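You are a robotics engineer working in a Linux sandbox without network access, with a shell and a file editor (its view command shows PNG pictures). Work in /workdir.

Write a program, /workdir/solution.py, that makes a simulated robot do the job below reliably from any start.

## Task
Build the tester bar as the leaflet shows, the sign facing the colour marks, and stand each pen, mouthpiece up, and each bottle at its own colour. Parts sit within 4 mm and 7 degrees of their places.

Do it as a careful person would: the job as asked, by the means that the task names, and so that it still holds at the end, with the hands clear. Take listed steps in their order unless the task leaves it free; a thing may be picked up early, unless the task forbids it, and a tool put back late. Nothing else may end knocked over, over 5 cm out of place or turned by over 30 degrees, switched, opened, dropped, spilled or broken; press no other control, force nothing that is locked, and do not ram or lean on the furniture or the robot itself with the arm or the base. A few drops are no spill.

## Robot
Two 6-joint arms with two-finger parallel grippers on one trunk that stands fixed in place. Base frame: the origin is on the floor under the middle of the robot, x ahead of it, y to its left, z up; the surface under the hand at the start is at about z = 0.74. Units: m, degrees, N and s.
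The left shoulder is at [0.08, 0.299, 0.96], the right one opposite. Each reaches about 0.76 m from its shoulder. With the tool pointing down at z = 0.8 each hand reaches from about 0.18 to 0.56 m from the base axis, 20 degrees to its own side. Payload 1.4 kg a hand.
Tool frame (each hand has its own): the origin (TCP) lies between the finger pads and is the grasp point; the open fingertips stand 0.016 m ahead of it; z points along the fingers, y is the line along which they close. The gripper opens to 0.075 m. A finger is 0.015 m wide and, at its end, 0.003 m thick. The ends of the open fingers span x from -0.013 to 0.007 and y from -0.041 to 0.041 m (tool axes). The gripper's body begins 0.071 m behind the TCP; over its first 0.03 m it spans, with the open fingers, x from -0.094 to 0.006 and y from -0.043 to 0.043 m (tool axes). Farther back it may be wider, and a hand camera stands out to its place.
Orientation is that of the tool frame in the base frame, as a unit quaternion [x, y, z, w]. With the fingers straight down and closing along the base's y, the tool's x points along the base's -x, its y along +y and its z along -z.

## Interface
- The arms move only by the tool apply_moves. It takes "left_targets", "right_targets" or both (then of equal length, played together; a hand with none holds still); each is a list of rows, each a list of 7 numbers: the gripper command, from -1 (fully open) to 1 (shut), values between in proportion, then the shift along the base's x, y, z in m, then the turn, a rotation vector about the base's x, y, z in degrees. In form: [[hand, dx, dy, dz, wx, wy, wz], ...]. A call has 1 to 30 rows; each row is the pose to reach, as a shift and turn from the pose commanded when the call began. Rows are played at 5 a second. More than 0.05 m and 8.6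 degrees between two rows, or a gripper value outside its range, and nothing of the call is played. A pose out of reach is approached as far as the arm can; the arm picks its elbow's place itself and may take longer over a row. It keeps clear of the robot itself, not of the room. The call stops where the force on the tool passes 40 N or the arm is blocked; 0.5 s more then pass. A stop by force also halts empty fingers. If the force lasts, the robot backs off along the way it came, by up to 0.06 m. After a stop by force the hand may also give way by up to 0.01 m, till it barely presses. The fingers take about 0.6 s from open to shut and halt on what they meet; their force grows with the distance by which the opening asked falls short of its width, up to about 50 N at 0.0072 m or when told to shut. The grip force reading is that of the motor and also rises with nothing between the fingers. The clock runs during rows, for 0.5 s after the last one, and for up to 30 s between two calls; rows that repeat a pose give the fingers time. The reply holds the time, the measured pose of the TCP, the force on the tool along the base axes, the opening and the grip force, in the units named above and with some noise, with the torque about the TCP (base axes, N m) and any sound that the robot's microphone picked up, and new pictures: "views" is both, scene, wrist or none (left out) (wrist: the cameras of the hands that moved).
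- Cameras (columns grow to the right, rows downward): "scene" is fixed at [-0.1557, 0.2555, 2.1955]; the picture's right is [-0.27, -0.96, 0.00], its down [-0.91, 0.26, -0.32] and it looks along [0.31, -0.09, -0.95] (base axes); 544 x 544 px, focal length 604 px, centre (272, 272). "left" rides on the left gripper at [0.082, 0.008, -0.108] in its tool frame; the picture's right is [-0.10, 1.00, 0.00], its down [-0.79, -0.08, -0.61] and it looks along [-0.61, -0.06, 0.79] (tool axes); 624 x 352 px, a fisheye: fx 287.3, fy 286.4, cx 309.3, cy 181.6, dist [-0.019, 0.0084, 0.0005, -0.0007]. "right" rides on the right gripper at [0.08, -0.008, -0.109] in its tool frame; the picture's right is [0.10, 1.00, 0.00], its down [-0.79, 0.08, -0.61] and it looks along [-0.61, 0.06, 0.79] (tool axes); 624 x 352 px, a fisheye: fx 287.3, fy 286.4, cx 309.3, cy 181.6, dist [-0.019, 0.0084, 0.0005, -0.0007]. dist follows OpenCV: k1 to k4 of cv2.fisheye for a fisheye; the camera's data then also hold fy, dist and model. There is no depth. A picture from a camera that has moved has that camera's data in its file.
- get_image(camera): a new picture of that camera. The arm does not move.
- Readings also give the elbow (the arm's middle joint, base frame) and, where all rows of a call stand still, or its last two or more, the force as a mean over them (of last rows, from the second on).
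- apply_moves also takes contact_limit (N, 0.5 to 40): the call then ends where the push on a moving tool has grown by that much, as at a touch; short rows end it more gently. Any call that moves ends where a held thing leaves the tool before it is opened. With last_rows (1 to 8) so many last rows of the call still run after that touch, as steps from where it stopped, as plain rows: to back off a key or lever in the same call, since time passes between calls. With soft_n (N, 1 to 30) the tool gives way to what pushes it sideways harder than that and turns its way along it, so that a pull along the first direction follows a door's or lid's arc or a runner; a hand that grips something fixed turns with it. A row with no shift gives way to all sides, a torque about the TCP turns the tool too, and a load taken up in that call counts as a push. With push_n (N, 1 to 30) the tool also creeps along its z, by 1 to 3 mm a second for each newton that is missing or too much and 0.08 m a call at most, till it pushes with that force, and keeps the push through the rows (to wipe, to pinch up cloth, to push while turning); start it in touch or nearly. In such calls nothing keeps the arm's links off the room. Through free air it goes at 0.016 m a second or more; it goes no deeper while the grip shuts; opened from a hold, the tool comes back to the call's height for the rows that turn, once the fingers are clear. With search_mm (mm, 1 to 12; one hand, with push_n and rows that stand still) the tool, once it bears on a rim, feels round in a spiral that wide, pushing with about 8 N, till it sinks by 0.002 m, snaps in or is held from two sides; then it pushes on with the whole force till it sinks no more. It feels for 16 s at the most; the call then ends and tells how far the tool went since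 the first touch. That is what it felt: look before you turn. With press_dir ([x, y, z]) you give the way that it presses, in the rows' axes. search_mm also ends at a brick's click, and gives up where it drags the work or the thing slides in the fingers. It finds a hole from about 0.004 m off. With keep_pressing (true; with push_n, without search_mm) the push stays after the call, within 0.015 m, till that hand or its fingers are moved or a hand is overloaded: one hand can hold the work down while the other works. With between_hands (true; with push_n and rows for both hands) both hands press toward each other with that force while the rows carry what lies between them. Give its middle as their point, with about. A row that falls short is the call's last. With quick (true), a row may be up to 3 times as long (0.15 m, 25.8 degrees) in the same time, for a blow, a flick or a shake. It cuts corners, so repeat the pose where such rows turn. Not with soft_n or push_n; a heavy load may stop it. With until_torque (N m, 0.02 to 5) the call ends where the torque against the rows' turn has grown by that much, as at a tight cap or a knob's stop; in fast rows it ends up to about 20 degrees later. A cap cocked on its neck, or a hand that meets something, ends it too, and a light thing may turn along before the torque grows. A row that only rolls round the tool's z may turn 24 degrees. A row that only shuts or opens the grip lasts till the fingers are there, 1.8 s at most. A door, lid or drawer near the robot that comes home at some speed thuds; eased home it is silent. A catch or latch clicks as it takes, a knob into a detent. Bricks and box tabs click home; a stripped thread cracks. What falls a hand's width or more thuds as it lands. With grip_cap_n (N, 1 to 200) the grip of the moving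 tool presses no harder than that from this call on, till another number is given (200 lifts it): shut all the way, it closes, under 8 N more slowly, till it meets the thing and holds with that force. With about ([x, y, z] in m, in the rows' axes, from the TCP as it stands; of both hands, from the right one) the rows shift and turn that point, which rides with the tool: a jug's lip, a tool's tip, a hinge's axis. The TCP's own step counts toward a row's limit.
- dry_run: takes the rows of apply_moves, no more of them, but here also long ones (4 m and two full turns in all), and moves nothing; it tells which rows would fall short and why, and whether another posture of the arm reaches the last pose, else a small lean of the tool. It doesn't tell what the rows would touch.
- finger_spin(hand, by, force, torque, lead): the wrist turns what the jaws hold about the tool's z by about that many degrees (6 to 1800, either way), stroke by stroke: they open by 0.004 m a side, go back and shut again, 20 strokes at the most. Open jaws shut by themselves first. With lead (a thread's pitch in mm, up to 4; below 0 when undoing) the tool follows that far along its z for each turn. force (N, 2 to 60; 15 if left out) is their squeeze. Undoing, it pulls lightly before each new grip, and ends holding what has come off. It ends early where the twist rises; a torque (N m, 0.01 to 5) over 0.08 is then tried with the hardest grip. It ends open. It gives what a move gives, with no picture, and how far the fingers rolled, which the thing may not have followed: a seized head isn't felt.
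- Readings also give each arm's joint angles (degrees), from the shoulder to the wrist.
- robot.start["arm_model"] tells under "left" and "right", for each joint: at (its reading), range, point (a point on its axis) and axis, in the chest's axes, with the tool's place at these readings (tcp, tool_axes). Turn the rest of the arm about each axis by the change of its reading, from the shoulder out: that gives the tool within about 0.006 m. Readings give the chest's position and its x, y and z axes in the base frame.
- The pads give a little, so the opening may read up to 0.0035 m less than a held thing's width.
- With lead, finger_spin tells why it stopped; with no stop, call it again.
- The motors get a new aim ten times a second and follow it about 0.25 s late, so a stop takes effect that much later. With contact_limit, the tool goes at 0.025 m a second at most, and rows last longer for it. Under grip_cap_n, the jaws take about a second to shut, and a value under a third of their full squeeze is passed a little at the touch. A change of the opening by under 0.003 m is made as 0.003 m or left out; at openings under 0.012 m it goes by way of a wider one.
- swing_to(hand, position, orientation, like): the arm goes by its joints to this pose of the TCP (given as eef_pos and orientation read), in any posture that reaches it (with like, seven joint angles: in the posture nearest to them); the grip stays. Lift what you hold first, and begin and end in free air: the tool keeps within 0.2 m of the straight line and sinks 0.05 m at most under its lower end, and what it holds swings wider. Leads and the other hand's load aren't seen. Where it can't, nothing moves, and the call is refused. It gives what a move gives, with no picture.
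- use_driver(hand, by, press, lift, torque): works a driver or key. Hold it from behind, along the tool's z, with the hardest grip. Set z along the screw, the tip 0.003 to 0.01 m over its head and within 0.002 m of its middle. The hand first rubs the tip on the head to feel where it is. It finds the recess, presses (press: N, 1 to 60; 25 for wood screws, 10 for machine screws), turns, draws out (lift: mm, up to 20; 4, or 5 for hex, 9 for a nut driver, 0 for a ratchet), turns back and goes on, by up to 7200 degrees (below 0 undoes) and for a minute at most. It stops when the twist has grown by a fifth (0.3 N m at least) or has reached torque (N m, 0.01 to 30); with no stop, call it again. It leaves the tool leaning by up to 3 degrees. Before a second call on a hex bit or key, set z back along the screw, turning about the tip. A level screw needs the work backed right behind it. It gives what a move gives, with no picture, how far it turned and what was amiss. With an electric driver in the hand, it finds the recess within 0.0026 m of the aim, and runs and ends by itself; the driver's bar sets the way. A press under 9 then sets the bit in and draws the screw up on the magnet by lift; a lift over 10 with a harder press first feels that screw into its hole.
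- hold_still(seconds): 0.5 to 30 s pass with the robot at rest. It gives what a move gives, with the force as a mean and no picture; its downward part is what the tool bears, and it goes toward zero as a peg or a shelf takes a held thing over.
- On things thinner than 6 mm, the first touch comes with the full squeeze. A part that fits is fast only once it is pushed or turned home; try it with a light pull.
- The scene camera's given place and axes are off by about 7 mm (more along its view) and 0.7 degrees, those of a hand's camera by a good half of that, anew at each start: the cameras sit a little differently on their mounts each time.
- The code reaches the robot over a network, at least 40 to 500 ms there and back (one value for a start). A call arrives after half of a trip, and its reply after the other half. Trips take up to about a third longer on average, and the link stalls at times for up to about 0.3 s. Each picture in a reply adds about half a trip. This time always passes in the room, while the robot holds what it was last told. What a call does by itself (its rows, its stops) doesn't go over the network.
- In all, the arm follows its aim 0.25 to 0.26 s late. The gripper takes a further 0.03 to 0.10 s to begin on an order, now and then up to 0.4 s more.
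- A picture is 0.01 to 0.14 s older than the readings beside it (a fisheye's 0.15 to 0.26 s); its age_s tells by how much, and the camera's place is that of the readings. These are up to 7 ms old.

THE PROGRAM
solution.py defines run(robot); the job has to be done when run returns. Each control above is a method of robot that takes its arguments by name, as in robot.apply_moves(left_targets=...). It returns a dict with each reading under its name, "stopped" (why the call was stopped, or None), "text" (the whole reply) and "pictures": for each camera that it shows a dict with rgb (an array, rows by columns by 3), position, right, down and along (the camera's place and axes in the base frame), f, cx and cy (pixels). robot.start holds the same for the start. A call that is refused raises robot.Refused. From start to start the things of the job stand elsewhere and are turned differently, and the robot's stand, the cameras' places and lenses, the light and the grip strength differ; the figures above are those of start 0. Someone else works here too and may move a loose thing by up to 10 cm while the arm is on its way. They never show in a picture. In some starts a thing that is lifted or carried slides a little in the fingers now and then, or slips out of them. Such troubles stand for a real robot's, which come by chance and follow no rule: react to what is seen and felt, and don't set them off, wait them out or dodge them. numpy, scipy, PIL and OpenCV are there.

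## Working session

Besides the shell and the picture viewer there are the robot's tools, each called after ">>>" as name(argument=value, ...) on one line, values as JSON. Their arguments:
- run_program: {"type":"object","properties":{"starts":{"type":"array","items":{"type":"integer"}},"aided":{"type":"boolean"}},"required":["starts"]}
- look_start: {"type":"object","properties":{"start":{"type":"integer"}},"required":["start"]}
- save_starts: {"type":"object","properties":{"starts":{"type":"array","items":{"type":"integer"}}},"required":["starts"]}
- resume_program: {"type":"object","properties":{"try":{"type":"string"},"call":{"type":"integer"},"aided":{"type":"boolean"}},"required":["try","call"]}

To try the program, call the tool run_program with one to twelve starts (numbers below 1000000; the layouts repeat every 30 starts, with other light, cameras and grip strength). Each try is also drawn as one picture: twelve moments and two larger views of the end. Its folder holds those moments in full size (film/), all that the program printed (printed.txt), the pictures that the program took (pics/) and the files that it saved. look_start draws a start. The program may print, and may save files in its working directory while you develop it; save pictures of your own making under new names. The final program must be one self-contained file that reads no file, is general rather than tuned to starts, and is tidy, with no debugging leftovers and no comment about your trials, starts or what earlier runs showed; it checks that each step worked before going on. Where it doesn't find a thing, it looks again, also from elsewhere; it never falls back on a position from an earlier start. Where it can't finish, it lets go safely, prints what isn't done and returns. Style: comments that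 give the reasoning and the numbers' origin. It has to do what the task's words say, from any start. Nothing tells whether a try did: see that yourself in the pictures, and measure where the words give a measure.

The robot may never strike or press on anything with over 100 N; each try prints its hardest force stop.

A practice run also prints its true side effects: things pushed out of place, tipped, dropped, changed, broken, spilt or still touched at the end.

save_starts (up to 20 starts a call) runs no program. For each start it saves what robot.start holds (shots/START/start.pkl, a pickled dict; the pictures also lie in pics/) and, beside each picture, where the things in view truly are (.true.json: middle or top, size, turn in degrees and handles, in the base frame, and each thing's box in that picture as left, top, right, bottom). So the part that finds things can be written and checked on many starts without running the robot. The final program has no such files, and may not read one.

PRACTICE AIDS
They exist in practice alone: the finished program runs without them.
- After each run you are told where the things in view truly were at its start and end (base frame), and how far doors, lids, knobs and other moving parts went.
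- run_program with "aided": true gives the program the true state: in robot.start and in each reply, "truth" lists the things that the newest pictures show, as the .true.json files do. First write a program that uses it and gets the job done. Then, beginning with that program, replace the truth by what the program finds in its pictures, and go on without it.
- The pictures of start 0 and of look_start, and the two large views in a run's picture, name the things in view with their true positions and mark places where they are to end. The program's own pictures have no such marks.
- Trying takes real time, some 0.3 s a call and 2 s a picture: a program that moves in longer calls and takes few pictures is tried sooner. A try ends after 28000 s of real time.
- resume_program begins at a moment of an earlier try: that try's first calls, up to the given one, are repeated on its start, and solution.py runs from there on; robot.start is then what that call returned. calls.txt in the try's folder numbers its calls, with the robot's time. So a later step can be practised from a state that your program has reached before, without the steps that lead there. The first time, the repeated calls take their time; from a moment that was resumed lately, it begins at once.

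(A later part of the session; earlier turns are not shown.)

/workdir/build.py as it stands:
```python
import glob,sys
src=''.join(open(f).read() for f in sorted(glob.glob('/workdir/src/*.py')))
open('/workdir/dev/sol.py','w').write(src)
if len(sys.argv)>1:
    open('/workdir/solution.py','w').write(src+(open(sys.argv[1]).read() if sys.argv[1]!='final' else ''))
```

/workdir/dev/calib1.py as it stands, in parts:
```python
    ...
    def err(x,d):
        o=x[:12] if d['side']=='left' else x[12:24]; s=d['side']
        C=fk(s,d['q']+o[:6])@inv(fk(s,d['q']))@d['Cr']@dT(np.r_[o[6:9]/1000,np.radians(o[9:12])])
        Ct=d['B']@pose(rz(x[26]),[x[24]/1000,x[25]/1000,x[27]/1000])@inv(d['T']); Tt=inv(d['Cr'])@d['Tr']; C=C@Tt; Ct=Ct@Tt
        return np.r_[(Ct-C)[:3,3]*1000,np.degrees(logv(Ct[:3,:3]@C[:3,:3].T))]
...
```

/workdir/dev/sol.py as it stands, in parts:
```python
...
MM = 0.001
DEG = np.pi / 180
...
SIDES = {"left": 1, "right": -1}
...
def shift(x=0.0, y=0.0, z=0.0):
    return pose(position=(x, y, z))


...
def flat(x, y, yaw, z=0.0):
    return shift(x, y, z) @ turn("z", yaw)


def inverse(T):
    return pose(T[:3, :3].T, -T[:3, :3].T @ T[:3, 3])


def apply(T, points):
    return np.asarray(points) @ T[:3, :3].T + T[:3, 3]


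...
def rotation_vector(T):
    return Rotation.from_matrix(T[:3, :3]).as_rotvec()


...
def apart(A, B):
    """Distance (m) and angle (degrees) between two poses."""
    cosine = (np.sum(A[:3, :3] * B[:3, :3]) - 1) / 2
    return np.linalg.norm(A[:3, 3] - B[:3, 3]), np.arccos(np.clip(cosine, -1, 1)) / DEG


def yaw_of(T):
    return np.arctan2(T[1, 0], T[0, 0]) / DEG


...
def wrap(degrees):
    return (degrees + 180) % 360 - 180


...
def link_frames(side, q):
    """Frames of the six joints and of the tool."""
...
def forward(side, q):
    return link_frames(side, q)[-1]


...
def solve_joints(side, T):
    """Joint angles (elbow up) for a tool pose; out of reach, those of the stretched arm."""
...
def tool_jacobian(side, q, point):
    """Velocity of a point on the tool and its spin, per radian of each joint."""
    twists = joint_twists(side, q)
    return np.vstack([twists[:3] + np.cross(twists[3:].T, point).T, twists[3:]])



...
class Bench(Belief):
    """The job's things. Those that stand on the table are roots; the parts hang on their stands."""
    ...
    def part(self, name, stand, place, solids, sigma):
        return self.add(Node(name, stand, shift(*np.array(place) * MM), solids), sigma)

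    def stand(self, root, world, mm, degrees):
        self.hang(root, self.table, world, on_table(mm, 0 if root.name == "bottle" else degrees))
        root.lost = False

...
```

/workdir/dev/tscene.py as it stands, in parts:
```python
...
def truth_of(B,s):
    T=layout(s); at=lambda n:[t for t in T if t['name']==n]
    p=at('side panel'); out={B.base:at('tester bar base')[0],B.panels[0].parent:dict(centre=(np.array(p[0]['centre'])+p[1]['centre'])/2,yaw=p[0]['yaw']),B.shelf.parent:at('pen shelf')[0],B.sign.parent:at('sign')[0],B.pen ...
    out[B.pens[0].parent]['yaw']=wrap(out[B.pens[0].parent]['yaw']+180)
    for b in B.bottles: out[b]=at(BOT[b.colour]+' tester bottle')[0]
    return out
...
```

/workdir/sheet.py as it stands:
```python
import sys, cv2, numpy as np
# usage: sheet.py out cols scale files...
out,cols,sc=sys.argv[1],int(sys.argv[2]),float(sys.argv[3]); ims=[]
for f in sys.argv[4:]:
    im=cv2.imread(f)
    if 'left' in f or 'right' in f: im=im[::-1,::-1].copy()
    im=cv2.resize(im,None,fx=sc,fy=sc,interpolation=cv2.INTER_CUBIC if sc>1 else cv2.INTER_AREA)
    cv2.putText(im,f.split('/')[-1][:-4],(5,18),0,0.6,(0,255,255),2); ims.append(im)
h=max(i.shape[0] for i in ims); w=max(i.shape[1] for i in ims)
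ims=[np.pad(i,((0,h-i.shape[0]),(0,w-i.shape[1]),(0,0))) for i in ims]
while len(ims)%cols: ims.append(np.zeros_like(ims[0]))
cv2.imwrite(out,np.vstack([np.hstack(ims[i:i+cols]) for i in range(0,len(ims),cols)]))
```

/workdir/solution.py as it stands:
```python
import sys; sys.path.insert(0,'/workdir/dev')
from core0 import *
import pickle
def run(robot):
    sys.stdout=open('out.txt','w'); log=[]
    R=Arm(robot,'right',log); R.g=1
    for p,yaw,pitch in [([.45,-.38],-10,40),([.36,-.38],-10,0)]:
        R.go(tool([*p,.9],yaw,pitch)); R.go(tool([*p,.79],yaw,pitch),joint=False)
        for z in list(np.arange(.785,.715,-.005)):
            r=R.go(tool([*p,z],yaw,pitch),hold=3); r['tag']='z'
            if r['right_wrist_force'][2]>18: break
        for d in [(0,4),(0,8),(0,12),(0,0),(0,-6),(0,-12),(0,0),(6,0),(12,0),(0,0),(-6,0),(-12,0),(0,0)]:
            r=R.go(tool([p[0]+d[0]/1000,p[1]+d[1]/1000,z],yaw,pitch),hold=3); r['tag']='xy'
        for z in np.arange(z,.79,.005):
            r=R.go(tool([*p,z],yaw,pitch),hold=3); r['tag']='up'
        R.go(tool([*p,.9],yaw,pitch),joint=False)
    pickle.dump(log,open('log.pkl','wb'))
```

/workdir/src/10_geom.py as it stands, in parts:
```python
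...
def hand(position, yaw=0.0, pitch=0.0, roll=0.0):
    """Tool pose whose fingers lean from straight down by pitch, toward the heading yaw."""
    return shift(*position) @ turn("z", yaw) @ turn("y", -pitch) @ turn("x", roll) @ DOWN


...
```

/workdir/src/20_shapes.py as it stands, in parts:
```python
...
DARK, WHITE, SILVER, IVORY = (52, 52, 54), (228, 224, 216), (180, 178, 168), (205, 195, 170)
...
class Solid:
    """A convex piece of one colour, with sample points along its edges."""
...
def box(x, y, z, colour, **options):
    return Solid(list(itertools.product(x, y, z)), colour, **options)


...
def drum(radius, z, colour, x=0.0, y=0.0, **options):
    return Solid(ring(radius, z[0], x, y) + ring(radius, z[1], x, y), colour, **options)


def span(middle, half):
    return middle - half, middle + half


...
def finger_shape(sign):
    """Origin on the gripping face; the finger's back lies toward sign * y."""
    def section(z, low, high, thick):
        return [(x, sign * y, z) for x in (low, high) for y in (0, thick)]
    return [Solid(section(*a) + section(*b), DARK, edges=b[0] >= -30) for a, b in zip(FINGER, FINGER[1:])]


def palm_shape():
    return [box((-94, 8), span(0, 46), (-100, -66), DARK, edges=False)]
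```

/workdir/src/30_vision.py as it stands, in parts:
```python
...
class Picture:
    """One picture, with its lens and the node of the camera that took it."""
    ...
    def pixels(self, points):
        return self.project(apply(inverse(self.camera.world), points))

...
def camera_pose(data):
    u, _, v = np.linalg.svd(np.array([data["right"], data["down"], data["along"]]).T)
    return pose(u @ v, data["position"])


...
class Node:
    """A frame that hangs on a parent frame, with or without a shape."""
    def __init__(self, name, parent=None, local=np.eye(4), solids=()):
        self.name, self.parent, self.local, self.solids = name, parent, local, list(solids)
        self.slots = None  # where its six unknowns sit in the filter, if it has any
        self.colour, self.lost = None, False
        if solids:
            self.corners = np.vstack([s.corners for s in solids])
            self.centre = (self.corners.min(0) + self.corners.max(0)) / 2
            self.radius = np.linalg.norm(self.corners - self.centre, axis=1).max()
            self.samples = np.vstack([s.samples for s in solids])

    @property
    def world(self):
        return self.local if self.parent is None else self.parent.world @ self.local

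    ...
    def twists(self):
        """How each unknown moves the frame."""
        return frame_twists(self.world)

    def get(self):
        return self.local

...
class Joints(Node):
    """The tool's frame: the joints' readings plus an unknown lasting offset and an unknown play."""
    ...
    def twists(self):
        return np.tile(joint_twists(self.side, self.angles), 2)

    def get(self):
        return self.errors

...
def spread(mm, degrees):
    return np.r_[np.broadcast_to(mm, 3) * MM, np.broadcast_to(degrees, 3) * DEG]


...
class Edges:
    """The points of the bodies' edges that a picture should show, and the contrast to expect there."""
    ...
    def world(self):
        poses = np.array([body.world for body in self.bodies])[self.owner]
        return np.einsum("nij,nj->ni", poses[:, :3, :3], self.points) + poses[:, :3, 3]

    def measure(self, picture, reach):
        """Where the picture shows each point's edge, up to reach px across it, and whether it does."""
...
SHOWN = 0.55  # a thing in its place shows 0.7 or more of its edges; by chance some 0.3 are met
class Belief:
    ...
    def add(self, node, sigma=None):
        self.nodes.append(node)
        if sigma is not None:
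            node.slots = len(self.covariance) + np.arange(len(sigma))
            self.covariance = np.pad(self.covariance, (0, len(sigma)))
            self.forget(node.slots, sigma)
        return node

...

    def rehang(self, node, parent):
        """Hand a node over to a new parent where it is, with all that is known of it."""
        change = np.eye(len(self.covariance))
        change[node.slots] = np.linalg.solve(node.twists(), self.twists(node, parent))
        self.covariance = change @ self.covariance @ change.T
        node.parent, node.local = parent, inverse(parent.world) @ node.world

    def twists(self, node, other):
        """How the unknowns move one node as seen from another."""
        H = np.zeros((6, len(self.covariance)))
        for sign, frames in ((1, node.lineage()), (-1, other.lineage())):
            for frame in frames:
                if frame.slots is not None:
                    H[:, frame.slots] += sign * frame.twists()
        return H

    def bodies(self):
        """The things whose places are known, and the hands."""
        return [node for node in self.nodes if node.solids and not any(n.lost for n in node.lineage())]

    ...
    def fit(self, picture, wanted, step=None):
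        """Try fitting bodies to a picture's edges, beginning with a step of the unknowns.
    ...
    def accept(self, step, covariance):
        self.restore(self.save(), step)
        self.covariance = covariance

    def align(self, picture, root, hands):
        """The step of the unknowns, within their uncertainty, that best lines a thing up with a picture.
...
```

View /workdir/v/a.png

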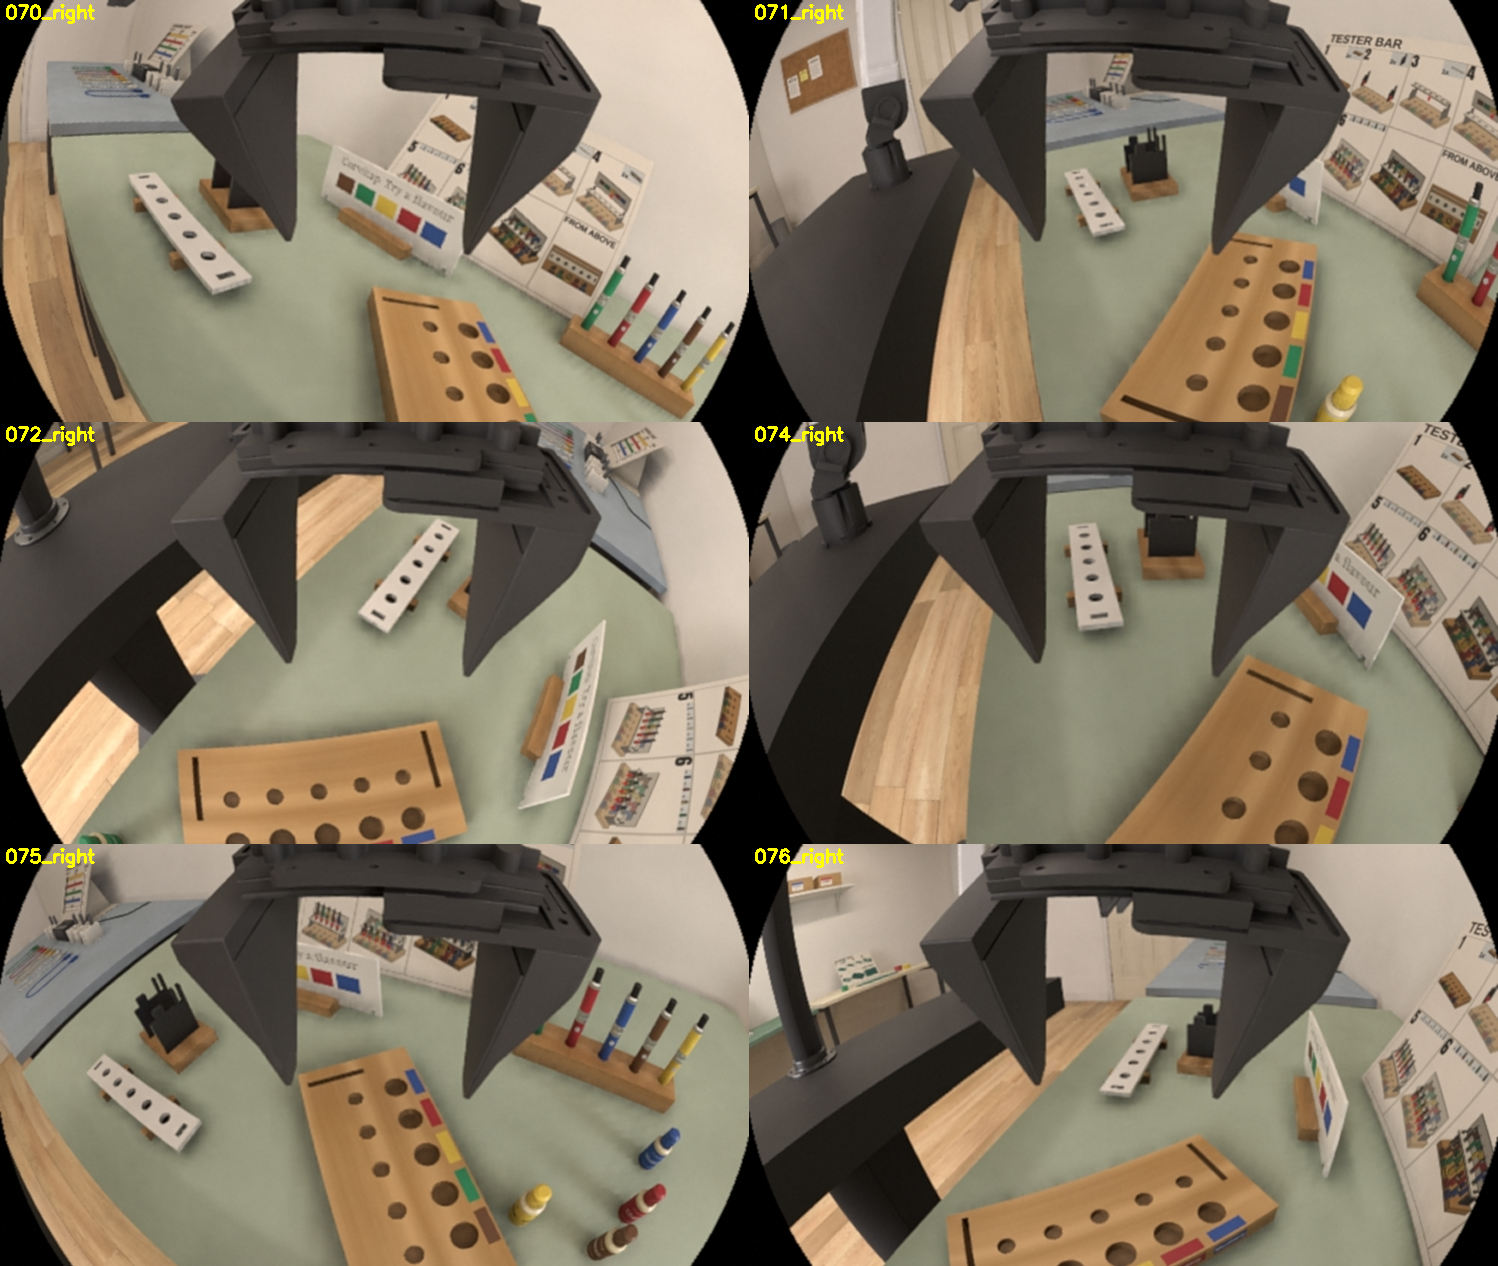

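```bash
cd /workdir && python3 - <<'E'
import re
p='src/20_shapes.py'; s=open(p).read()
s=s.replace('''def palm_shape():
    return [box((-94, 8), span(0, 46), (-100, -66), DARK, edges=False)]
''','''def palm_shape():
    """The gripper's body and the two motors behind it, in the tool's frame."""
    return [box((-94, 8), span(0, 46), (-100, -66), DARK, edges=False), drum(30, (-195, -100), DARK, -44, edges=False)]


def skin(solids, spacing):
    """Points on the surfaces of solids, some mm apart, for telling clearances."""
    points = []
    for solid in solids:
        for a, b, c in () if solid.print_only else solid.corners[ConvexHull(solid.corners).simplices]:
            n = int(max(np.linalg.norm([b - a, c - a, c - b], axis=1)) / (0.7 * spacing * MM)) + 1
            points += [a + (b - a) * i / n + (c - a) * j / n for i in range(n + 1) for j in range(n + 1 - i)]
    points = np.vstack([solid.corners for solid in solids] + [points])
    return points[np.unique(np.round(points / (spacing * MM)), axis=0, return_index=True)[1]]
''')
open(p,'w').write(s)
p='src/30_vision.py'; s=open(p).read()
s=s.replace('''            self.samples = np.vstack([s.samples for s in solids])
''','''            self.samples = np.vstack([s.samples for s in solids])
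            self.hull = Solid(self.corners / MM, None, edges=False)
''')
a=s.index('    def rehang('); b=s.index('    def twists(self, node, other)')
s=s[:a]+'''    def fade(self, slots, keep, sigma):
        """Let some unknowns become independent of their past, in part."""
        self.covariance[slots, :] *= keep[:, None]
        self.covariance[:, slots] *= keep
        self.covariance[slots, slots] += (1 - keep ** 2) * sigma ** 2

'''+s[b:]
open(p,'w').write(s)
E
cat > src/40_arm.py <<'E'


# ---------------------------------------------------------------- one arm

# Both were measured: the first by pressing on the table, the second in steps of 0.1 degrees.
STIFFNESS = np.array([80, 80, 80, 10, 10, 10]) * DEG  # N m per degree
FRICTION = np.array([0.25, 0.7, 0.4, 0.55, 0.5, 0.45])  # degrees by which a moving joint trails its aim
OFFSET, PLAY = 1.5 * DEG, 0.15 * DEG  # of each joint against its reading: lasting, and from posture to posture
FULL_OPENING = 0.075

# Spheres round the links: the joint's index, the middle in its frame, the radius.
LINKS = ([(1, (0, 0, z), 0.05) for z in (0.09, 0.18, 0.264)]
         + [(2, (x, 0, 0.06), 0.045) for x in (0.0, 0.06, 0.12, 0.18, 0.245)]
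         + [(3, (x, 0, z), 0.038) for x in (-0.06, 0.0) for z in (-0.03, -0.074)]
         + [(6, (x, 0, z), 0.018) for x, z in ((0.01, -0.115), (0.035, -0.115), (0.06, -0.115), (0.082, -0.113))])
PALM_SKIN, FINGER_SKIN = skin(palm_shape(), 14), skin(finger_shape(1), 7)


class Arm:
    """Moves one arm to true poses, in spite of the offsets, sag and friction of its joints."""

    def __init__(self, rig, side):
        self.rig, self.side, bench, start = rig, side, rig.bench, rig.robot.start
        self.joints = bench.add(Joints(side), np.repeat([OFFSET, PLAY], 6))
        self.palm = bench.add(Node("palm", self.joints, solids=palm_shape()))
        self.fingers = {sign: bench.add(Node("finger", self.palm, solids=finger_shape(sign))) for sign in (-1, 1)}
        self.held = None
        self.read(start)
        mount = inverse(self.tool) @ camera_pose(start["pictures"][side])
        self.camera = bench.add(Node("camera", self.joints, mount), spread(4, 0.5))
        self.aim, self.grip = self.joints.readings, FULL_OPENING
        self.lag = {1: FRICTION.copy(), -1: -FRICTION}  # of each joint, as it rises and as it falls

    @property
    def tool(self):
        return self.joints.world

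    def read(self, reply):
        # The angles come rounded to 0.1 degrees; the tool's position tells some of the lost digits.
        q = np.delete(reply[self.side + "_joint angles"], 2)
        position = forward(self.side, q)[:3, 3]
        J = tool_jacobian(self.side, q, position)[:3] * DEG
        q += J.T @ np.linalg.solve(J @ J.T + (0.1 * MM / 0.03) ** 2 * np.eye(3), reply[self.side + "_eef_pos"] - position)
        keep = np.exp(-np.abs(q - self.joints.readings) / 6)  # the play is another after some degrees
        self.rig.bench.fade(self.joints.slots[6:], keep, PLAY)
        self.joints.errors = self.joints.errors * np.r_[np.ones(6), keep]
        self.joints.read(q)
        self.width = reply[self.side + "_grip_width"]
        for sign, finger in self.fingers.items():
            finger.local = shift(y=sign * self.width / 2)

    def solve(self, T):
        return solve_joints(self.side, T)

    def spheres(self, q, opening, load=None):
        """Middles and radii that cover the arm in a posture, with the points of a load."""
        frames = link_frames(self.side, q)
        finger = FINGER_SKIN + [0, opening / 2, 0]
        points = np.vstack([PALM_SKIN, finger, finger * [1, -1, 1]] + ([] if load is None else [load]))
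        return (np.vstack([[apply(frames[k], middle) for k, middle, _ in LINKS], apply(frames[6], points)]),
                np.r_[[radius for _, _, radius in LINKS], np.zeros(len(points))])

    def send(self, aims, pace=1.0, rest=1, **options):
        """Play a line of joint aims. Returns why the robot stopped early, or None."""
        poses = []
        for a, b in zip([self.aim, *aims], aims):
            # At full pace a row is half as long as the longest allowed.
            distance, angle = apart(forward(self.side, a), forward(self.side, b))
            rows = int(max(distance / 0.025, angle / 5, np.abs(b - a).max() / 5) / pace) + 1
            poses += [a + (b - a) * (k + 1) / rows for k in range(rows)]
        poses += [poses[-1]] * rest
        for chunk in np.array_split(poses, (len(poses) + 29) // 30):
            origin = forward(self.side, self.aim)
            rows = [[1 - 2 * self.grip / FULL_OPENING, *(T[:3, 3] - origin[:3, 3]), *rotation_vector(T @ inverse(origin)) / DEG]
                    for T in (forward(self.side, q) for q in chunk)]
            reply = self.rig.call("apply_moves", **{self.side + "_targets": np.array(rows).tolist()}, **options)
            self.aim = chunk[-1]
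            if reply["stopped"]:
                self.aim = self.joints.readings
                return reply["stopped"]
        return None

    def follow(self, postures, pace=1.0, learn=True):
        """Go through true postures. Each joint's aim leads by the lag that was last seen in its direction."""
        aims, aim, at, ways = [], self.aim, self.joints.readings, np.zeros(6)
        for posture in postures:
            wanted = posture - self.joints.offsets
            way = np.sign(wanted - at) * (np.abs(wanted - at) > 0.02)
            aim = np.where(way == 0, aim, wanted + np.where(way > 0, self.lag[1], self.lag[-1]))
            aims.append(aim)
            at, ways = np.where(way == 0, at, wanted), np.where(way == 0, ways, way)
        stopped = self.send(aims, pace)
        if learn and not stopped:
            for way, lag in self.lag.items():
                lag += (ways == way) * 0.7 * np.clip(at - self.joints.readings, -0.7, 0.7)
        return stopped
E
cat > src/45_rig.py <<'E'


# ---------------------------------------------------------------- the robot as a whole

class Rig:
    """Both arms, their cameras and what they have seen."""

    def __init__(self, robot):
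        self.robot, self.bench = robot, Bench()
        self.arms = [Arm(self, side) for side in SIDES]
        self.hands = [body for arm in self.arms for body in self.bench.family(arm.palm)]
        table = self.bench.table
        self.overhead = Node("camera", table, inverse(table.world) @ camera_pose(robot.start["pictures"]["scene"]))

    def call(self, name, **arguments):
        reply = getattr(self.robot, name)(**arguments)
        for arm in self.arms:
            arm.read(reply)
        return reply

    def locate(self, picture, root):
        """Fit a thing, with all that hangs on it, near where it is believed to be. Returns the shares."""
        bench = self.bench
        family = bench.family(root)
        best = bench.fit(picture, family)
        if best[0][None] < 0.85:
            step = bench.align(picture, root, self.hands)
            if step is not None:
                best = max(best, bench.fit(picture, family, step), key=lambda result: result[0][None])
        if best[0][None] >= SHOWN:
            bench.accept(*best[1:])
        return best[0]
E
cat > dev/draw.py <<'E'
from sol import *
def overlay(B,pic,scale=1.5,bodies=None):
    al=B.bodies(); e=Edges(pic,al,bodies or al)
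    im=cv2.resize(pic.rgb[...,::-1],None,fx=scale,fy=scale,interpolation=cv2.INTER_CUBIC)
    if len(e.owner):
        t,f=e.measure(pic,1.5); px=pic.pixels(e.world()); ok=f&(abs(((t-px)*e.across).sum(1))<1)
        for p,k in zip(px,ok): cv2.circle(im,tuple(((p+.5)*scale-.5).round().astype(int).tolist()),0 if scale<2 else 1,(255,255,0) if k else (255,0,255),-1 if scale>=2 else 2)
    return im[::-1,::-1].copy() if pic.dist is not None else im
def tile(ims,cols):
    h=max(i.shape[0] for i in ims); w=max(i.shape[1] for i in ims)
    ims=[np.pad(i,((0,h-i.shape[0]),(0,w-i.shape[1]),(0,0))) for i in ims]
    while len(ims)%cols: ims.append(np.zeros_like(ims[0]))
    return np.vstack([np.hstack(ims[i:i+cols]) for i in range(0,len(ims),cols)])
def set_truth(B,s,err=(0,0),mm=5):
    from tscene import truth_of
    for r,t in truth_of(B,s).items():
        B.stand(r,flat(t['centre'][0]+err[0],t['centre'][1]+err[1],t['yaw'],r.world[2,3]),mm,2.5)
E
cat > dev/toff.py <<'E'
import sys; sys.path.insert(0,'/workdir/dev')
from draw import *
from tscene import truth_of
import pickle,time
np.set_printoptions(precision=2,suppress=True,linewidth=170)
class R: start=pickle.load(open('shots/1/start.pkl','rb'))
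rig=Rig(R); B=rig.bench; set_truth(B,1,(.015,-.01))
for a in rig.arms:
    pic=Picture(R.start['pictures'][a.side],a.camera); m=a.camera.local; t=time.time()
    sh=rig.locate(pic,a.palm); print(a.side,sh[None],(inverse(m)@a.camera.local)[:3,3]*1000,time.time()-t)
ims=[]
for i,r in enumerate(pickle.load(open('runs/004_start1/log.pkl','rb'))):
    for a in rig.arms: a.read(r)
    for a in rig.arms:
        if a.side in (r.get('pictures') or {}):
            pic=Picture(r['pictures'][a.side],a.camera); t=time.time(); out=[]
            for root in B.roots:
                if not root.lost:
                    n=len(Edges(pic,B.bodies(),B.family(root)).owner)
                    if n>25: out.append('%s(%d) %.2f'%(root.colour or root.name[:7],n,rig.locate(pic,root)[None]))
            print(i,a.side,'%.1fs'%(time.time()-t),' '.join(out),a.joints.errors[:6]/DEG); ims.append(overlay(B,pic,1))
print(' | '.join('%d %d'%tuple((r.world[:2,3]-t_['centre'][:2])*1000)+('' if r.name=='bottle' else ' %d'%wrap(yaw_of(r.world)-t_['yaw'])) for r,t_ in truth_of(B,1).items()))
from calib1 import O; print(O)
cv2.imwrite('v/a.png',tile(ims[:9]+ims[-3:],3))
E
python3 build.py && python3 dev/toff.py
```

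```text
left 0.8275862068965517 [-2.42  1.62  1.5 ] 0.5247585773468018
right 0.9642857142857143 [-0.27  0.81  0.43] 0.31456518173217773
0 left 1.2s base(304) 0.94 panel b(204) 0.92 shelf r(36) 1.00 sign bl(217) 0.73 pen blo(188) 0.88 [ 0.57  0.45 -0.18 -0.79  1.16 -0.22]
1 left 0.6s base(260) 0.92 panel b(251) 0.92 shelf r(45) 1.00 sign bl(195) 0.62 pen blo(117) 0.93 [ 0.51  0.61 -0.49 -0.6   1.16 -0.21]
2 left 0.6s panel b(239) 0.85 shelf r(145) 0.92 sign bl(318) 0.82 [-0.17 -0.11  0.21 -0.88  1.27 -1.32]
3 left 1.1s panel b(198) 0.84 shelf r(170) 0.94 sign bl(167) 0.73 [-0.29 -0.17  0.25 -0.77  1.25 -1.43]
4 left 1.1s base(155) 0.99 panel b(207) 0.81 shelf r(198) 0.94 sign bl(184) 0.61 [ 0.08 -0.16 -0.28 -0.31  1.21 -1.16]
5 left 0.6s base(311) 0.98 panel b(239) 0.86 shelf r(340) 0.96 sign bl(93) 0.69 pen blo(149) 0.99 [ 0.06 -0.34  0.08 -0.49  1.2  -1.22]
6 left 0.9s base(216) 0.89 panel b(139) 0.92 shelf r(375) 0.84 sign bl(26) 0.42 pen blo(53) 0.96 [ 0.1  -0.34  0.09 -0.42  1.14 -1.18]
7 left 0.9s base(417) 0.97 panel b(179) 0.89 shelf r(193) 0.95 sign bl(252) 0.90 pen blo(250) 0.87 yellow(50) 0.80 blue(38) 0.82 [ 0.13 -0.6   0.42 -0.4   1.27 -1.12]
8 left 0.8s base(81) 0.75 sign bl(506) 0.77 pen blo(189) 0.94 [ 0.22 -0.73  0.58 -0.37  1.32 -1.02]
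9 left 0.8s base(68) 0.77 sign bl(356) 0.81 pen blo(354) 0.93 [ 0.2  -0.61  0.46 -0.33  1.42 -1.06]
10 left 0.0s  [ 0.2  -0.61  0.46 -0.33  1.42 -1.06]
11 left 0.0s  [ 0.2  -0.61  0.46 -0.33  1.42 -1.06]
12 left 0.1s pen blo(107) 0.89 [ 0.24 -0.49  0.34 -0.27  1.38 -1.08]
13 left 0.8s pen blo(389) 0.89 brown(46) 0.85 yellow(64) 0.83 red(52) 0.87 blue(47) 0.87 [ 0.24 -0.46  0.35 -0.27  1.48 -1.09]
15 right 1.9s base(406) 0.92 panel b(34) 0.69 sign bl(144) 0.80 pen blo(230) 0.93 brown(67) 0.82 yellow(65) 0.54 red(67) 0.93 blue(53) 0.87 [ 0.93 -0.12 -0.2   0.88  2.48 -2.72]
16 right 1.7s base(409) 0.92 sign bl(143) 0.78 pen blo(174) 0.95 brown(66) 0.77 yellow(85) 0.65 red(79) 0.89 blue(41) 0.80 [ 1.02 -0.29  0.38  0.82  2.62 -2.43]
17 right 1.4s base(130) 0.80 sign bl(153) 0.72 pen blo(558) 0.79 [ 1.05  0.08 -0.97  1.44  2.47 -2.97]
0 1 0 | 0 1 0 | 0 1 0 | 1 0 0 | -1 0 0 | -1 0 | 0 1 | 0 0 | -1 0 | 0 0
{'left': array([ 0.64, -0.33,  0.78, -1.18,  1.7 , -1.29, -1.92,  1.66,  7.62,  0.12,  0.32,  0.43]), 'right': array([ 0.83,  1.  , -1.1 ,  1.  ,  3.06, -2.97, -1.32,  2.83, -1.44,  0.09,  0.31,  0.01])}
```

View /workdir/v/a.png

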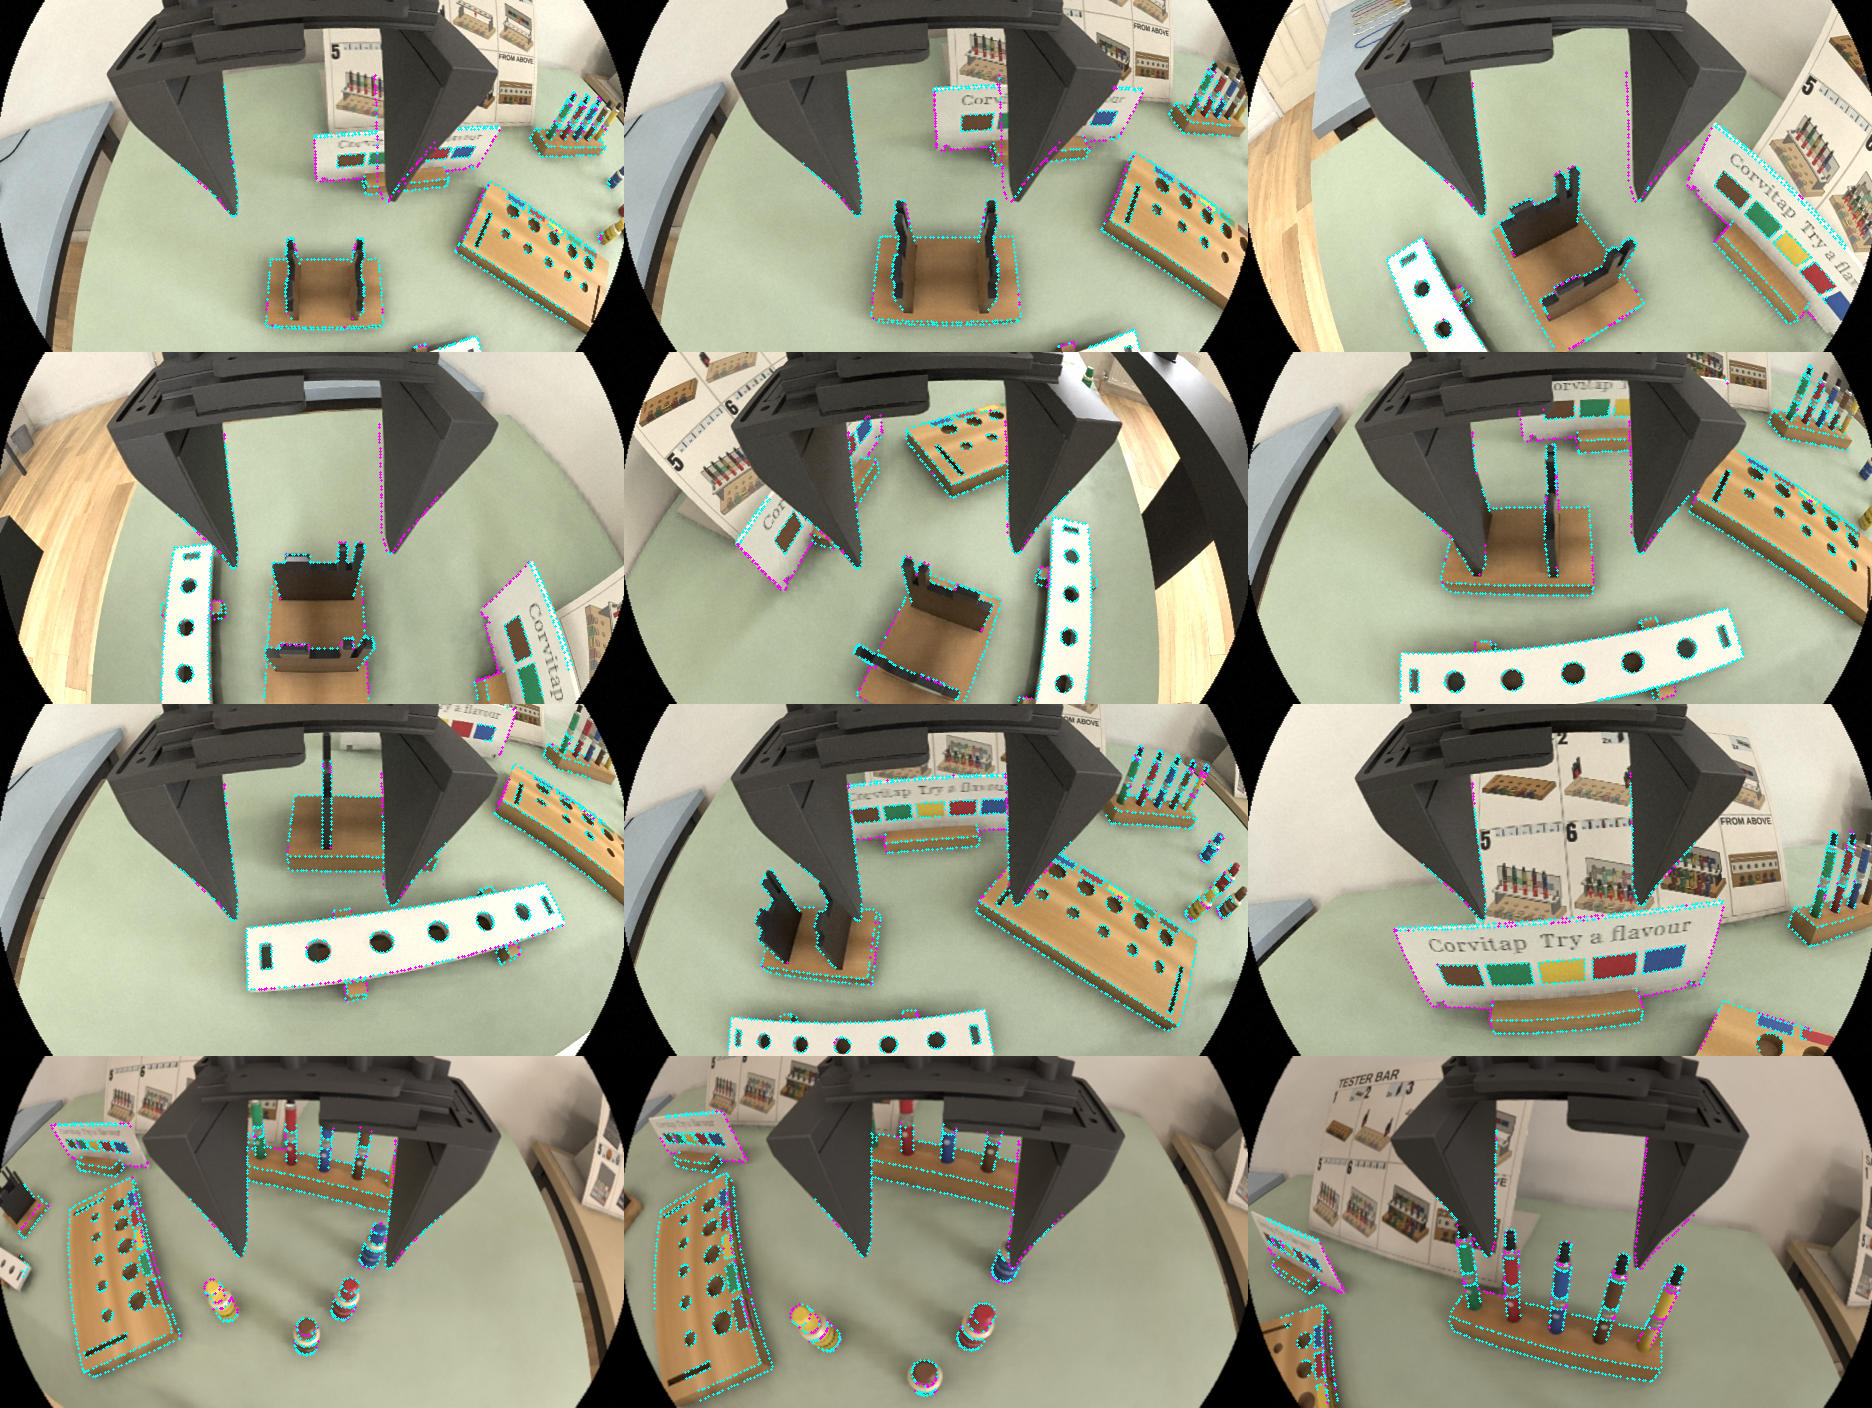

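```bash
cd /workdir && cat > dev/e1.py <<'E'

import sys,pickle
def run(robot):
    sys.stdout=open('out.txt','w'); np.set_printoptions(precision=2,suppress=True,linewidth=170)
    rig=Rig(robot); L,R=rig.arms; rng=np.random.default_rng(1)
    # body map
    for z in (.78,.86,.92,1.0):
      for y in (-.1,0.05):
        o=forward('right',R.aim); rows=[]
        for x in np.arange(.36,.05,-.0125):
            T=hand((x,y,z),0); rows.append([-1,*(T[:3,3]-o[:3,3]),*rotation_vector(T@inverse(o))/DEG])
        r=robot.dry_run(right_targets=np.array(rows).tolist()); print(z,y,r['text'][:420].replace('\n',' '),[k for k in r if k!='text'] if z<.8 else '')
    # look at own other arm
    L.follow([L.solve(hand((.33,.2,.95),-20,20))]); R.follow([R.solve(hand((.3,-.12,1.0),80,75))]); robot.get_image(camera='right')
    R.follow([R.solve(hand((.42,-.1,1.02),85,85))]); robot.get_image(camera='right')
    L.follow([L.solve(hand((.2,.5,1.03),60,0))])
    log=[]
    for arm,p,yaw,pitch in [(R,(.36,.1,.95),50,35),(R,(.45,-.3,.95),0,50),(L,(.36,.25,.95),50,0),(L,(.36,.12,.95),-30,10)]:
        if arm is L: R.follow([R.solve(hand((.3,-.4,1.0),-20,0))])
        for mode in range(3):
          for k in range(3):
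            T=hand(np.array(p)+rng.normal(0,.01,3),yaw+rng.normal(0,4),pitch+rng.normal(0,4)); tip=np.array([0,0,.06])
            arm.follow([arm.solve(shift(z=.04)@T)]); arm.follow([arm.solve(T)],.4); es=[]
            for it in range(7):
                P=apply(arm.tool,tip); e=apply(T,tip)-P; es.append(np.linalg.norm(e)*1000)
                q=arm.joints.angles; J=tool_jacobian(arm.side,q,P)*DEG
                log.append((arm.side,mode,k,it,arm.aim.copy(),arm.joints.readings.copy()))
                if mode==0: arm.follow([arm.solve(T)])
                elif mode==1: arm.follow([q+np.r_[np.linalg.solve(J[:3,:3],e),0,0,0]])
                else: arm.follow([arm.solve(shift(z=.012)@T),arm.solve(T)],.3)
            print(arm.side,mode,np.array(es),'%.2f'%apart(T,arm.tool)[1],arm.lag[1],arm.lag[-1])
    pickle.dump(log,open('log.pkl','wb'))
E
python3 build.py dev/e1.py
```

```text
(no output)
```

>>> run_program(starts=[1])

```text
start 1: the program ran to its end; ended at 554 s after 340 calls; force stops 0; side effects: none; picture: runs/010_start1/film.png
truly, at the start (base frame, m): tester bar base middle [0.424, 0.047, 0.751], turned 43.0 degrees; side panel middle [0.462, 0.378, 0.79], turned -99.0 degrees; side panel middle [0.453, 0.319, 0.79], turned -99.0 degrees; pen shelf middle [0.349, 0.32, 0.757], turned -90.0 degrees; sign middle [0.603, 0.213, 0.79], turned -93.0 degrees; brown tester pen middle [0.608, -0.236, 0.81], turned 84.0 degrees; tobacco tester bottle middle [0.393, -0.21, 0.771], turned 88.0 degrees; green tester pen middle [0.623, -0.102, 0.81], turned 84.0 degrees; menthol tester bottle middle [0.273, -0.176, 0.771], turned -102.0 degrees; yellow tester pen middle [0.603, -0.281, 0.81], turned 84.0 degrees; vanilla tester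 bottle middle [0.409, -0.126, 0.771], turned 70.0 degrees; red tester pen middle [0.618, -0.147, 0.81], turned 84.0 degrees; cherry tester bottle middle [0.435, -0.239, 0.771], turned -2.0 degrees; blue tester pen middle [0.613, -0.191, 0.81], turned 84.0 degrees; blueberry tester bottle middle [0.5, -0.262, 0.771], turned -4.0 degrees; shelf rest middle [0.349, 0.32, 0.747], turned -90.0 degrees
truly, at the end (base frame, m): tester bar base middle [0.424, 0.047, 0.751], turned 43.0 degrees; side panel middle [0.462, 0.378, 0.79], turned -99.0 degrees; side panel middle [0.453, 0.319, 0.79], turned -99.0 degrees; pen shelf middle [0.349, 0.32, 0.757], turned -90.0 degrees; sign middle [0.603, 0.213, 0.79], turned -93.0 degrees; brown tester pen middle [0.608, -0.236, 0.81], turned 84.0 degrees; tobacco tester bottle middle [0.393, -0.21, 0.771], turned 88.0 degrees; green tester pen middle [0.623, -0.102, 0.81], turned 84.0 degrees; menthol tester bottle middle [0.273, -0.176, 0.771], turned -102.0 degrees; yellow tester pen middle [0.603, -0.281, 0.81], turned 84.0 degrees; vanilla tester bottle middle [0.409, -0.126, 0.771], turned 70.0 degrees; red tester pen middle [0.618, -0.147, 0.81], turned 84.0 degrees; cherry tester bottle middle [0.435, -0.239, 0.771], turned -2.0 degrees; blue tester pen middle [0.613, -0.191, 0.81], turned 84.0 degrees; blueberry tester bottle middle [0.5, -0.262, 0.771], turned -4.0 degrees; shelf rest middle [0.349, 0.32, 0.747], turned -90.0 degrees
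```

```bash
cd /workdir && d=$(ls -d runs/* | tail -1) && cat $d/out.txt | cut -c1-520; python3 sheet.py v/a.png 2 1.3 $d/pics/0*[1-9]*_right.png
```

```text
0.78 -0.1 right hand would fall short: row 17, 18, 19, 20, 21, 22, 23, 24, 25 (row 17: the arm would meet the robot's body; short by 0.011 m and 0.0 degrees; no clear posture reaches the last pose from here) ['stopped', 'right hand would fall short', 'pictures']
0.78 0.05 right hand would fall short: row 17, 18, 19, 20, 21, 22, 23, 24, 25 (row 17: the arm would meet the robot's body; short by 0.011 m and 0.0 degrees; no clear posture reaches the last pose from here) ['stopped', 'right hand would fall short', 'pictures']
0.86 -0.1 right hand would fall short: row 17, 18, 19, 20, 21, 22, 23, 24, 25 (row 17: the arm would meet the robot's body; short by 0.011 m and 0.0 degrees; no clear posture reaches the last pose from here) 
0.86 0.05 right hand would fall short: row 17, 18, 19, 20, 21, 22, 23, 24, 25 (row 17: the arm would meet the robot's body; short by 0.011 m and 0.0 degrees; no clear posture reaches the last pose from here) 
0.92 -0.1 every row is in reach 
0.92 0.05 right hand would fall short: row 1 (row 1: joint 4 at its end (1 is at the shoulder); short by 0.007 m and 0.0 degrees; no clear posture reaches the last pose from here; it does with the tool turned by [-15.0, 0.0, 0.0] degrees about the base axes) 
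1.0 -0.1 every row is in reach 
1.0 0.05 right hand would fall short: row 1, 2, 3, 4, 5, 6, 7, 8, 9, 10, 11, 12, 13 (row 1: joint 4 at its end (1 is at the shoulder); short by 0.106 m and 0.0 degrees; no clear posture reaches the last pose from here; it does with the tool turned by [0.0, 15.0, 0.0] degrees about the base axes) 
right 0 [4.51 4.47 3.79 3.96 2.04 1.11 2.44] 0.22 [0.28 0.48 0.35 0.84 0.6  0.3 ] [-0.05 -0.95 -0.87 -0.39 -0.25 -0.4 ]
right 0 [1.34 1.95 2.02 2.11 0.76 4.24 2.75] 0.17 [-0.03  0.31  0.39  0.03  0.24  0.17] [-0.14 -0.74 -0.69 -0.27 -0.24 -0.27]
right 0 [1.77 0.71 1.52 2.59 1.89 0.52 1.44] 0.14 [0.23 0.73 0.9  0.3  0.2  0.27] [ 0.06 -1.04 -0.38 -0.54 -0.21 -0.29]
right 1 [5.71 1.03 0.73 0.39 0.43 1.27 1.94] 0.39 [0.06 0.72 0.28 0.25 0.43 0.43] [-0.19 -0.84 -0.55 -0.17 -0.21 -0.29]
right 1 [3.84 2.39 1.69 1.76 1.59 2.04 1.73] 0.35 [-0.11  0.72  0.3   0.25  0.43  0.43] [-0.28 -0.78 -0.29 -0.6  -0.52 -0.24]
right 1 [0.86 0.73 0.66 0.88 1.02 4.49 4.55] 0.55 [ 0.07  0.7  -0.05  0.25  0.31  0.32] [-0.16 -0.89 -0.49 -0.45 -0.56 -0.34]
right 2 [3.   1.75 1.63 3.96 1.57 1.29 4.19] 0.58 [-0.03  0.25  0.47  0.56  0.28  0.12] [-0.06 -0.89 -0.64 -0.23 -0.19 -0.44]
right 2 [2.4  6.39 1.4  1.53 1.09 1.16 1.48] 0.15 [0.07 0.4  0.72 0.24 0.11 0.24] [ 0.03 -0.89 -0.19 -0.57 -0.08 -0.25]
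right 2 [1.21 0.97 4.26 1.16 1.31 1.88 1.48] 0.13 [ 0.05 -0.11  0.72  0.44  0.32  0.38] [ 0.07 -0.62 -0.68 -0.39  0.01 -0.39]
right 0 [3.3  0.59 0.95 2.02 0.83 2.06 1.61] 0.07 [0.05 0.38 0.44 0.11 0.22 0.17] [-0.18 -0.61 -0.55 -0.47 -0.26 -0.34]
right 0 [0.89 1.25 5.07 2.9  1.49 1.26 0.98] 0.18 [-0.03  0.28  0.79  0.45  0.23  0.3 ] [-0.36 -0.86 -0.57 -0.37 -0.51 -0.56]
right 0 [3.35 1.39 4.06 2.96 2.87 1.   0.44] 0.17 [-0.07  0.48  0.35  0.56  0.09  0.25] [-0.2  -0.6  -0.93 -0.28 -0.14 -0.37]
right 1 [0.8  4.23 1.63 2.67 2.5  1.75 1.26] 0.16 [-0.07  0.36  0.38  0.63  0.09  0.19] [-0.31 -0.81 -0.67 -0.59 -0.22 -0.28]
right 1 [1.66 1.44 1.4  1.24 0.83 0.95 1.05] 0.15 [0.28 0.82 0.26 0.77 0.65 0.42] [-0.2  -0.57 -0.91 -0.36 -0.22 -0.28]
right 1 [1.13 4.63 1.27 0.44 1.18 3.44 1.36] 0.35 [-0.11  0.46  0.48  0.82  0.65  0.42] [-0.32 -0.94 -0.96 -0.55 -0.66 -0.48]
right 2 [1.41 1.81 1.16 2.14 1.19 1.41 2.73] 0.17 [0.03 0.63 0.18 0.87 0.18 0.18] [-0.1  -0.91 -0.85 -0.27 -0.11 -0.2 ]
right 2 [2.39 1.07 0.45 1.71 1.22 1.36 1.94] 0.10 [0.02 0.6  0.41 0.38 0.24 0.13] [-0.14 -0.53 -0.85 -0.57 -0.1  -0.15]
right 2 [1.06 1.53 1.03 0.74 1.59 1.59 3.19] 0.11 [-0.06  0.26  0.14  0.47  0.05  0.09] [-0.02 -0.49 -0.87 -0.   -0.21 -0.17]
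left 0 [3.3  2.53 1.04 1.44 0.48 0.92 0.36] 0.09 [0.05 0.56 0.23 0.29 0.31 0.23] [-0.04 -0.46 -0.59 -0.24 -0.04 -0.29]
left 0 [1.8  2.65 2.67 0.91 0.95 0.67 1.6 ] 0.17 [0.   0.53 0.39 0.27 0.15 0.38] [ 0.06 -0.69 -0.5  -0.27 -0.12 -0.31]
left 0 [0.87 1.25 0.83 0.29 0.59 1.7  1.11] 0.26 [ 0.    0.53 -0.11  0.12  0.17  0.07] [-0.18 -0.53 -0.7  -0.2  -0.1  -0.22]
left 1 [3.59 1.26 1.01 0.85 1.06 1.05 1.14] 0.43 [0.13 0.5  0.46 0.19 0.17 0.54] [ 0.06 -0.74 -0.49 -0.3  -0.17 -0.22]
left 1 [1.11 1.28 0.89 1.33 0.6  0.44 0.44] 0.84 [0.32 0.51 0.28 0.24 0.34 0.54] [ 0.04 -0.5  -0.5  -0.13 -0.17 -0.31]
left 1 [0.9  4.59 2.95 0.6  0.22 0.31 0.33] 0.68 [0.36 0.68 0.45 0.41 0.37 0.54] [ 0.14 -0.51 -1.08 -0.45 -0.17 -0.31]
left 2 [1.17 1.59 0.66 2.85 1.3  1.22 1.39] 0.10 [0.17 0.83 0.18 0.33 0.34 0.25] [ 0.02 -0.6  -0.76 -0.28 -0.05 -0.16]
left 2 [0.96 2.09 0.83 1.41 1.17 2.36 1.82] 0.18 [0.17 0.79 0.5  0.16 0.2  0.11] [ 0.09 -0.34 -0.5  -0.52 -0.35 -0.05]
left 2 [1.12 2.75 1.17 0.86 2.53 2.52 1.72] 0.09 [ 0.13  0.67 -0.05  0.33  0.04  0.29] [ 0.02 -0.65 -0.53 -0.04 -0.27 -0.03]
left 0 [1.31 2.11 2.48 1.17 0.59 1.23 0.5 ] 0.11 [-0.01  0.81  0.04  0.24  0.23  0.22] [-0.02 -0.59 -0.78 -0.09 -0.31 -0.24]
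left 0 [1.62 1.14 2.12 1.1  1.09 1.05 1.22] 0.23 [-0.06  0.64  0.27 -0.    0.23  0.13] [-0.22 -0.61 -0.94 -0.3  -0.29 -0.34]
left 0 [0.43 0.34 0.75 0.92 0.88 1.61 1.28] 0.07 [0.05 0.91 0.03 0.37 0.21 0.11] [-0.08 -0.52 -0.84 -0.02 -0.17 -0.34]
left 1 [0.78 0.62 0.8  0.31 0.64 0.63 0.78] 0.15 [0.05 0.63 0.06 0.38 0.21 0.11] [-0.2  -0.59 -0.74  0.02 -0.17 -0.35]
left 1 [1.41 0.55 2.99 2.36 1.09 1.2  1.64] 0.44 [0.03 0.83 0.4  0.33 0.21 0.11] [-0.15 -0.54 -0.6  -0.29 -0.27 -0.2 ]
left 1 [1.95 0.33 0.88 0.39 0.72 0.53 2.94] 0.11 [0.09 0.78 0.31 0.32 0.37 0.07] [-0.23 -0.86 -0.67 -0.26 -0.27 -0.2 ]
left 2 [2.4  3.18 1.19 0.91 0.79 2.93 1.28] 0.16 [-0.01  0.65  0.41  0.48  0.32  0.06] [-0.12 -0.91 -0.78 -0.34 -0.09 -0.42]
left 2 [1.5  1.3  0.65 0.5  1.06 0.41 2.17] 0.19 [-0.07  0.51  0.3   0.27  0.23  0.14] [ 0.01 -0.7  -0.84 -0.33 -0.14 -0.34]
left 2 [0.48 0.8  2.3  2.42 0.97 3.   2.57] 0.10 [-0.01  0.53  0.34  0.27  0.32  0.15] [-0.05 -0.62 -0.84 -0.38 -0.11 -0.26]
```

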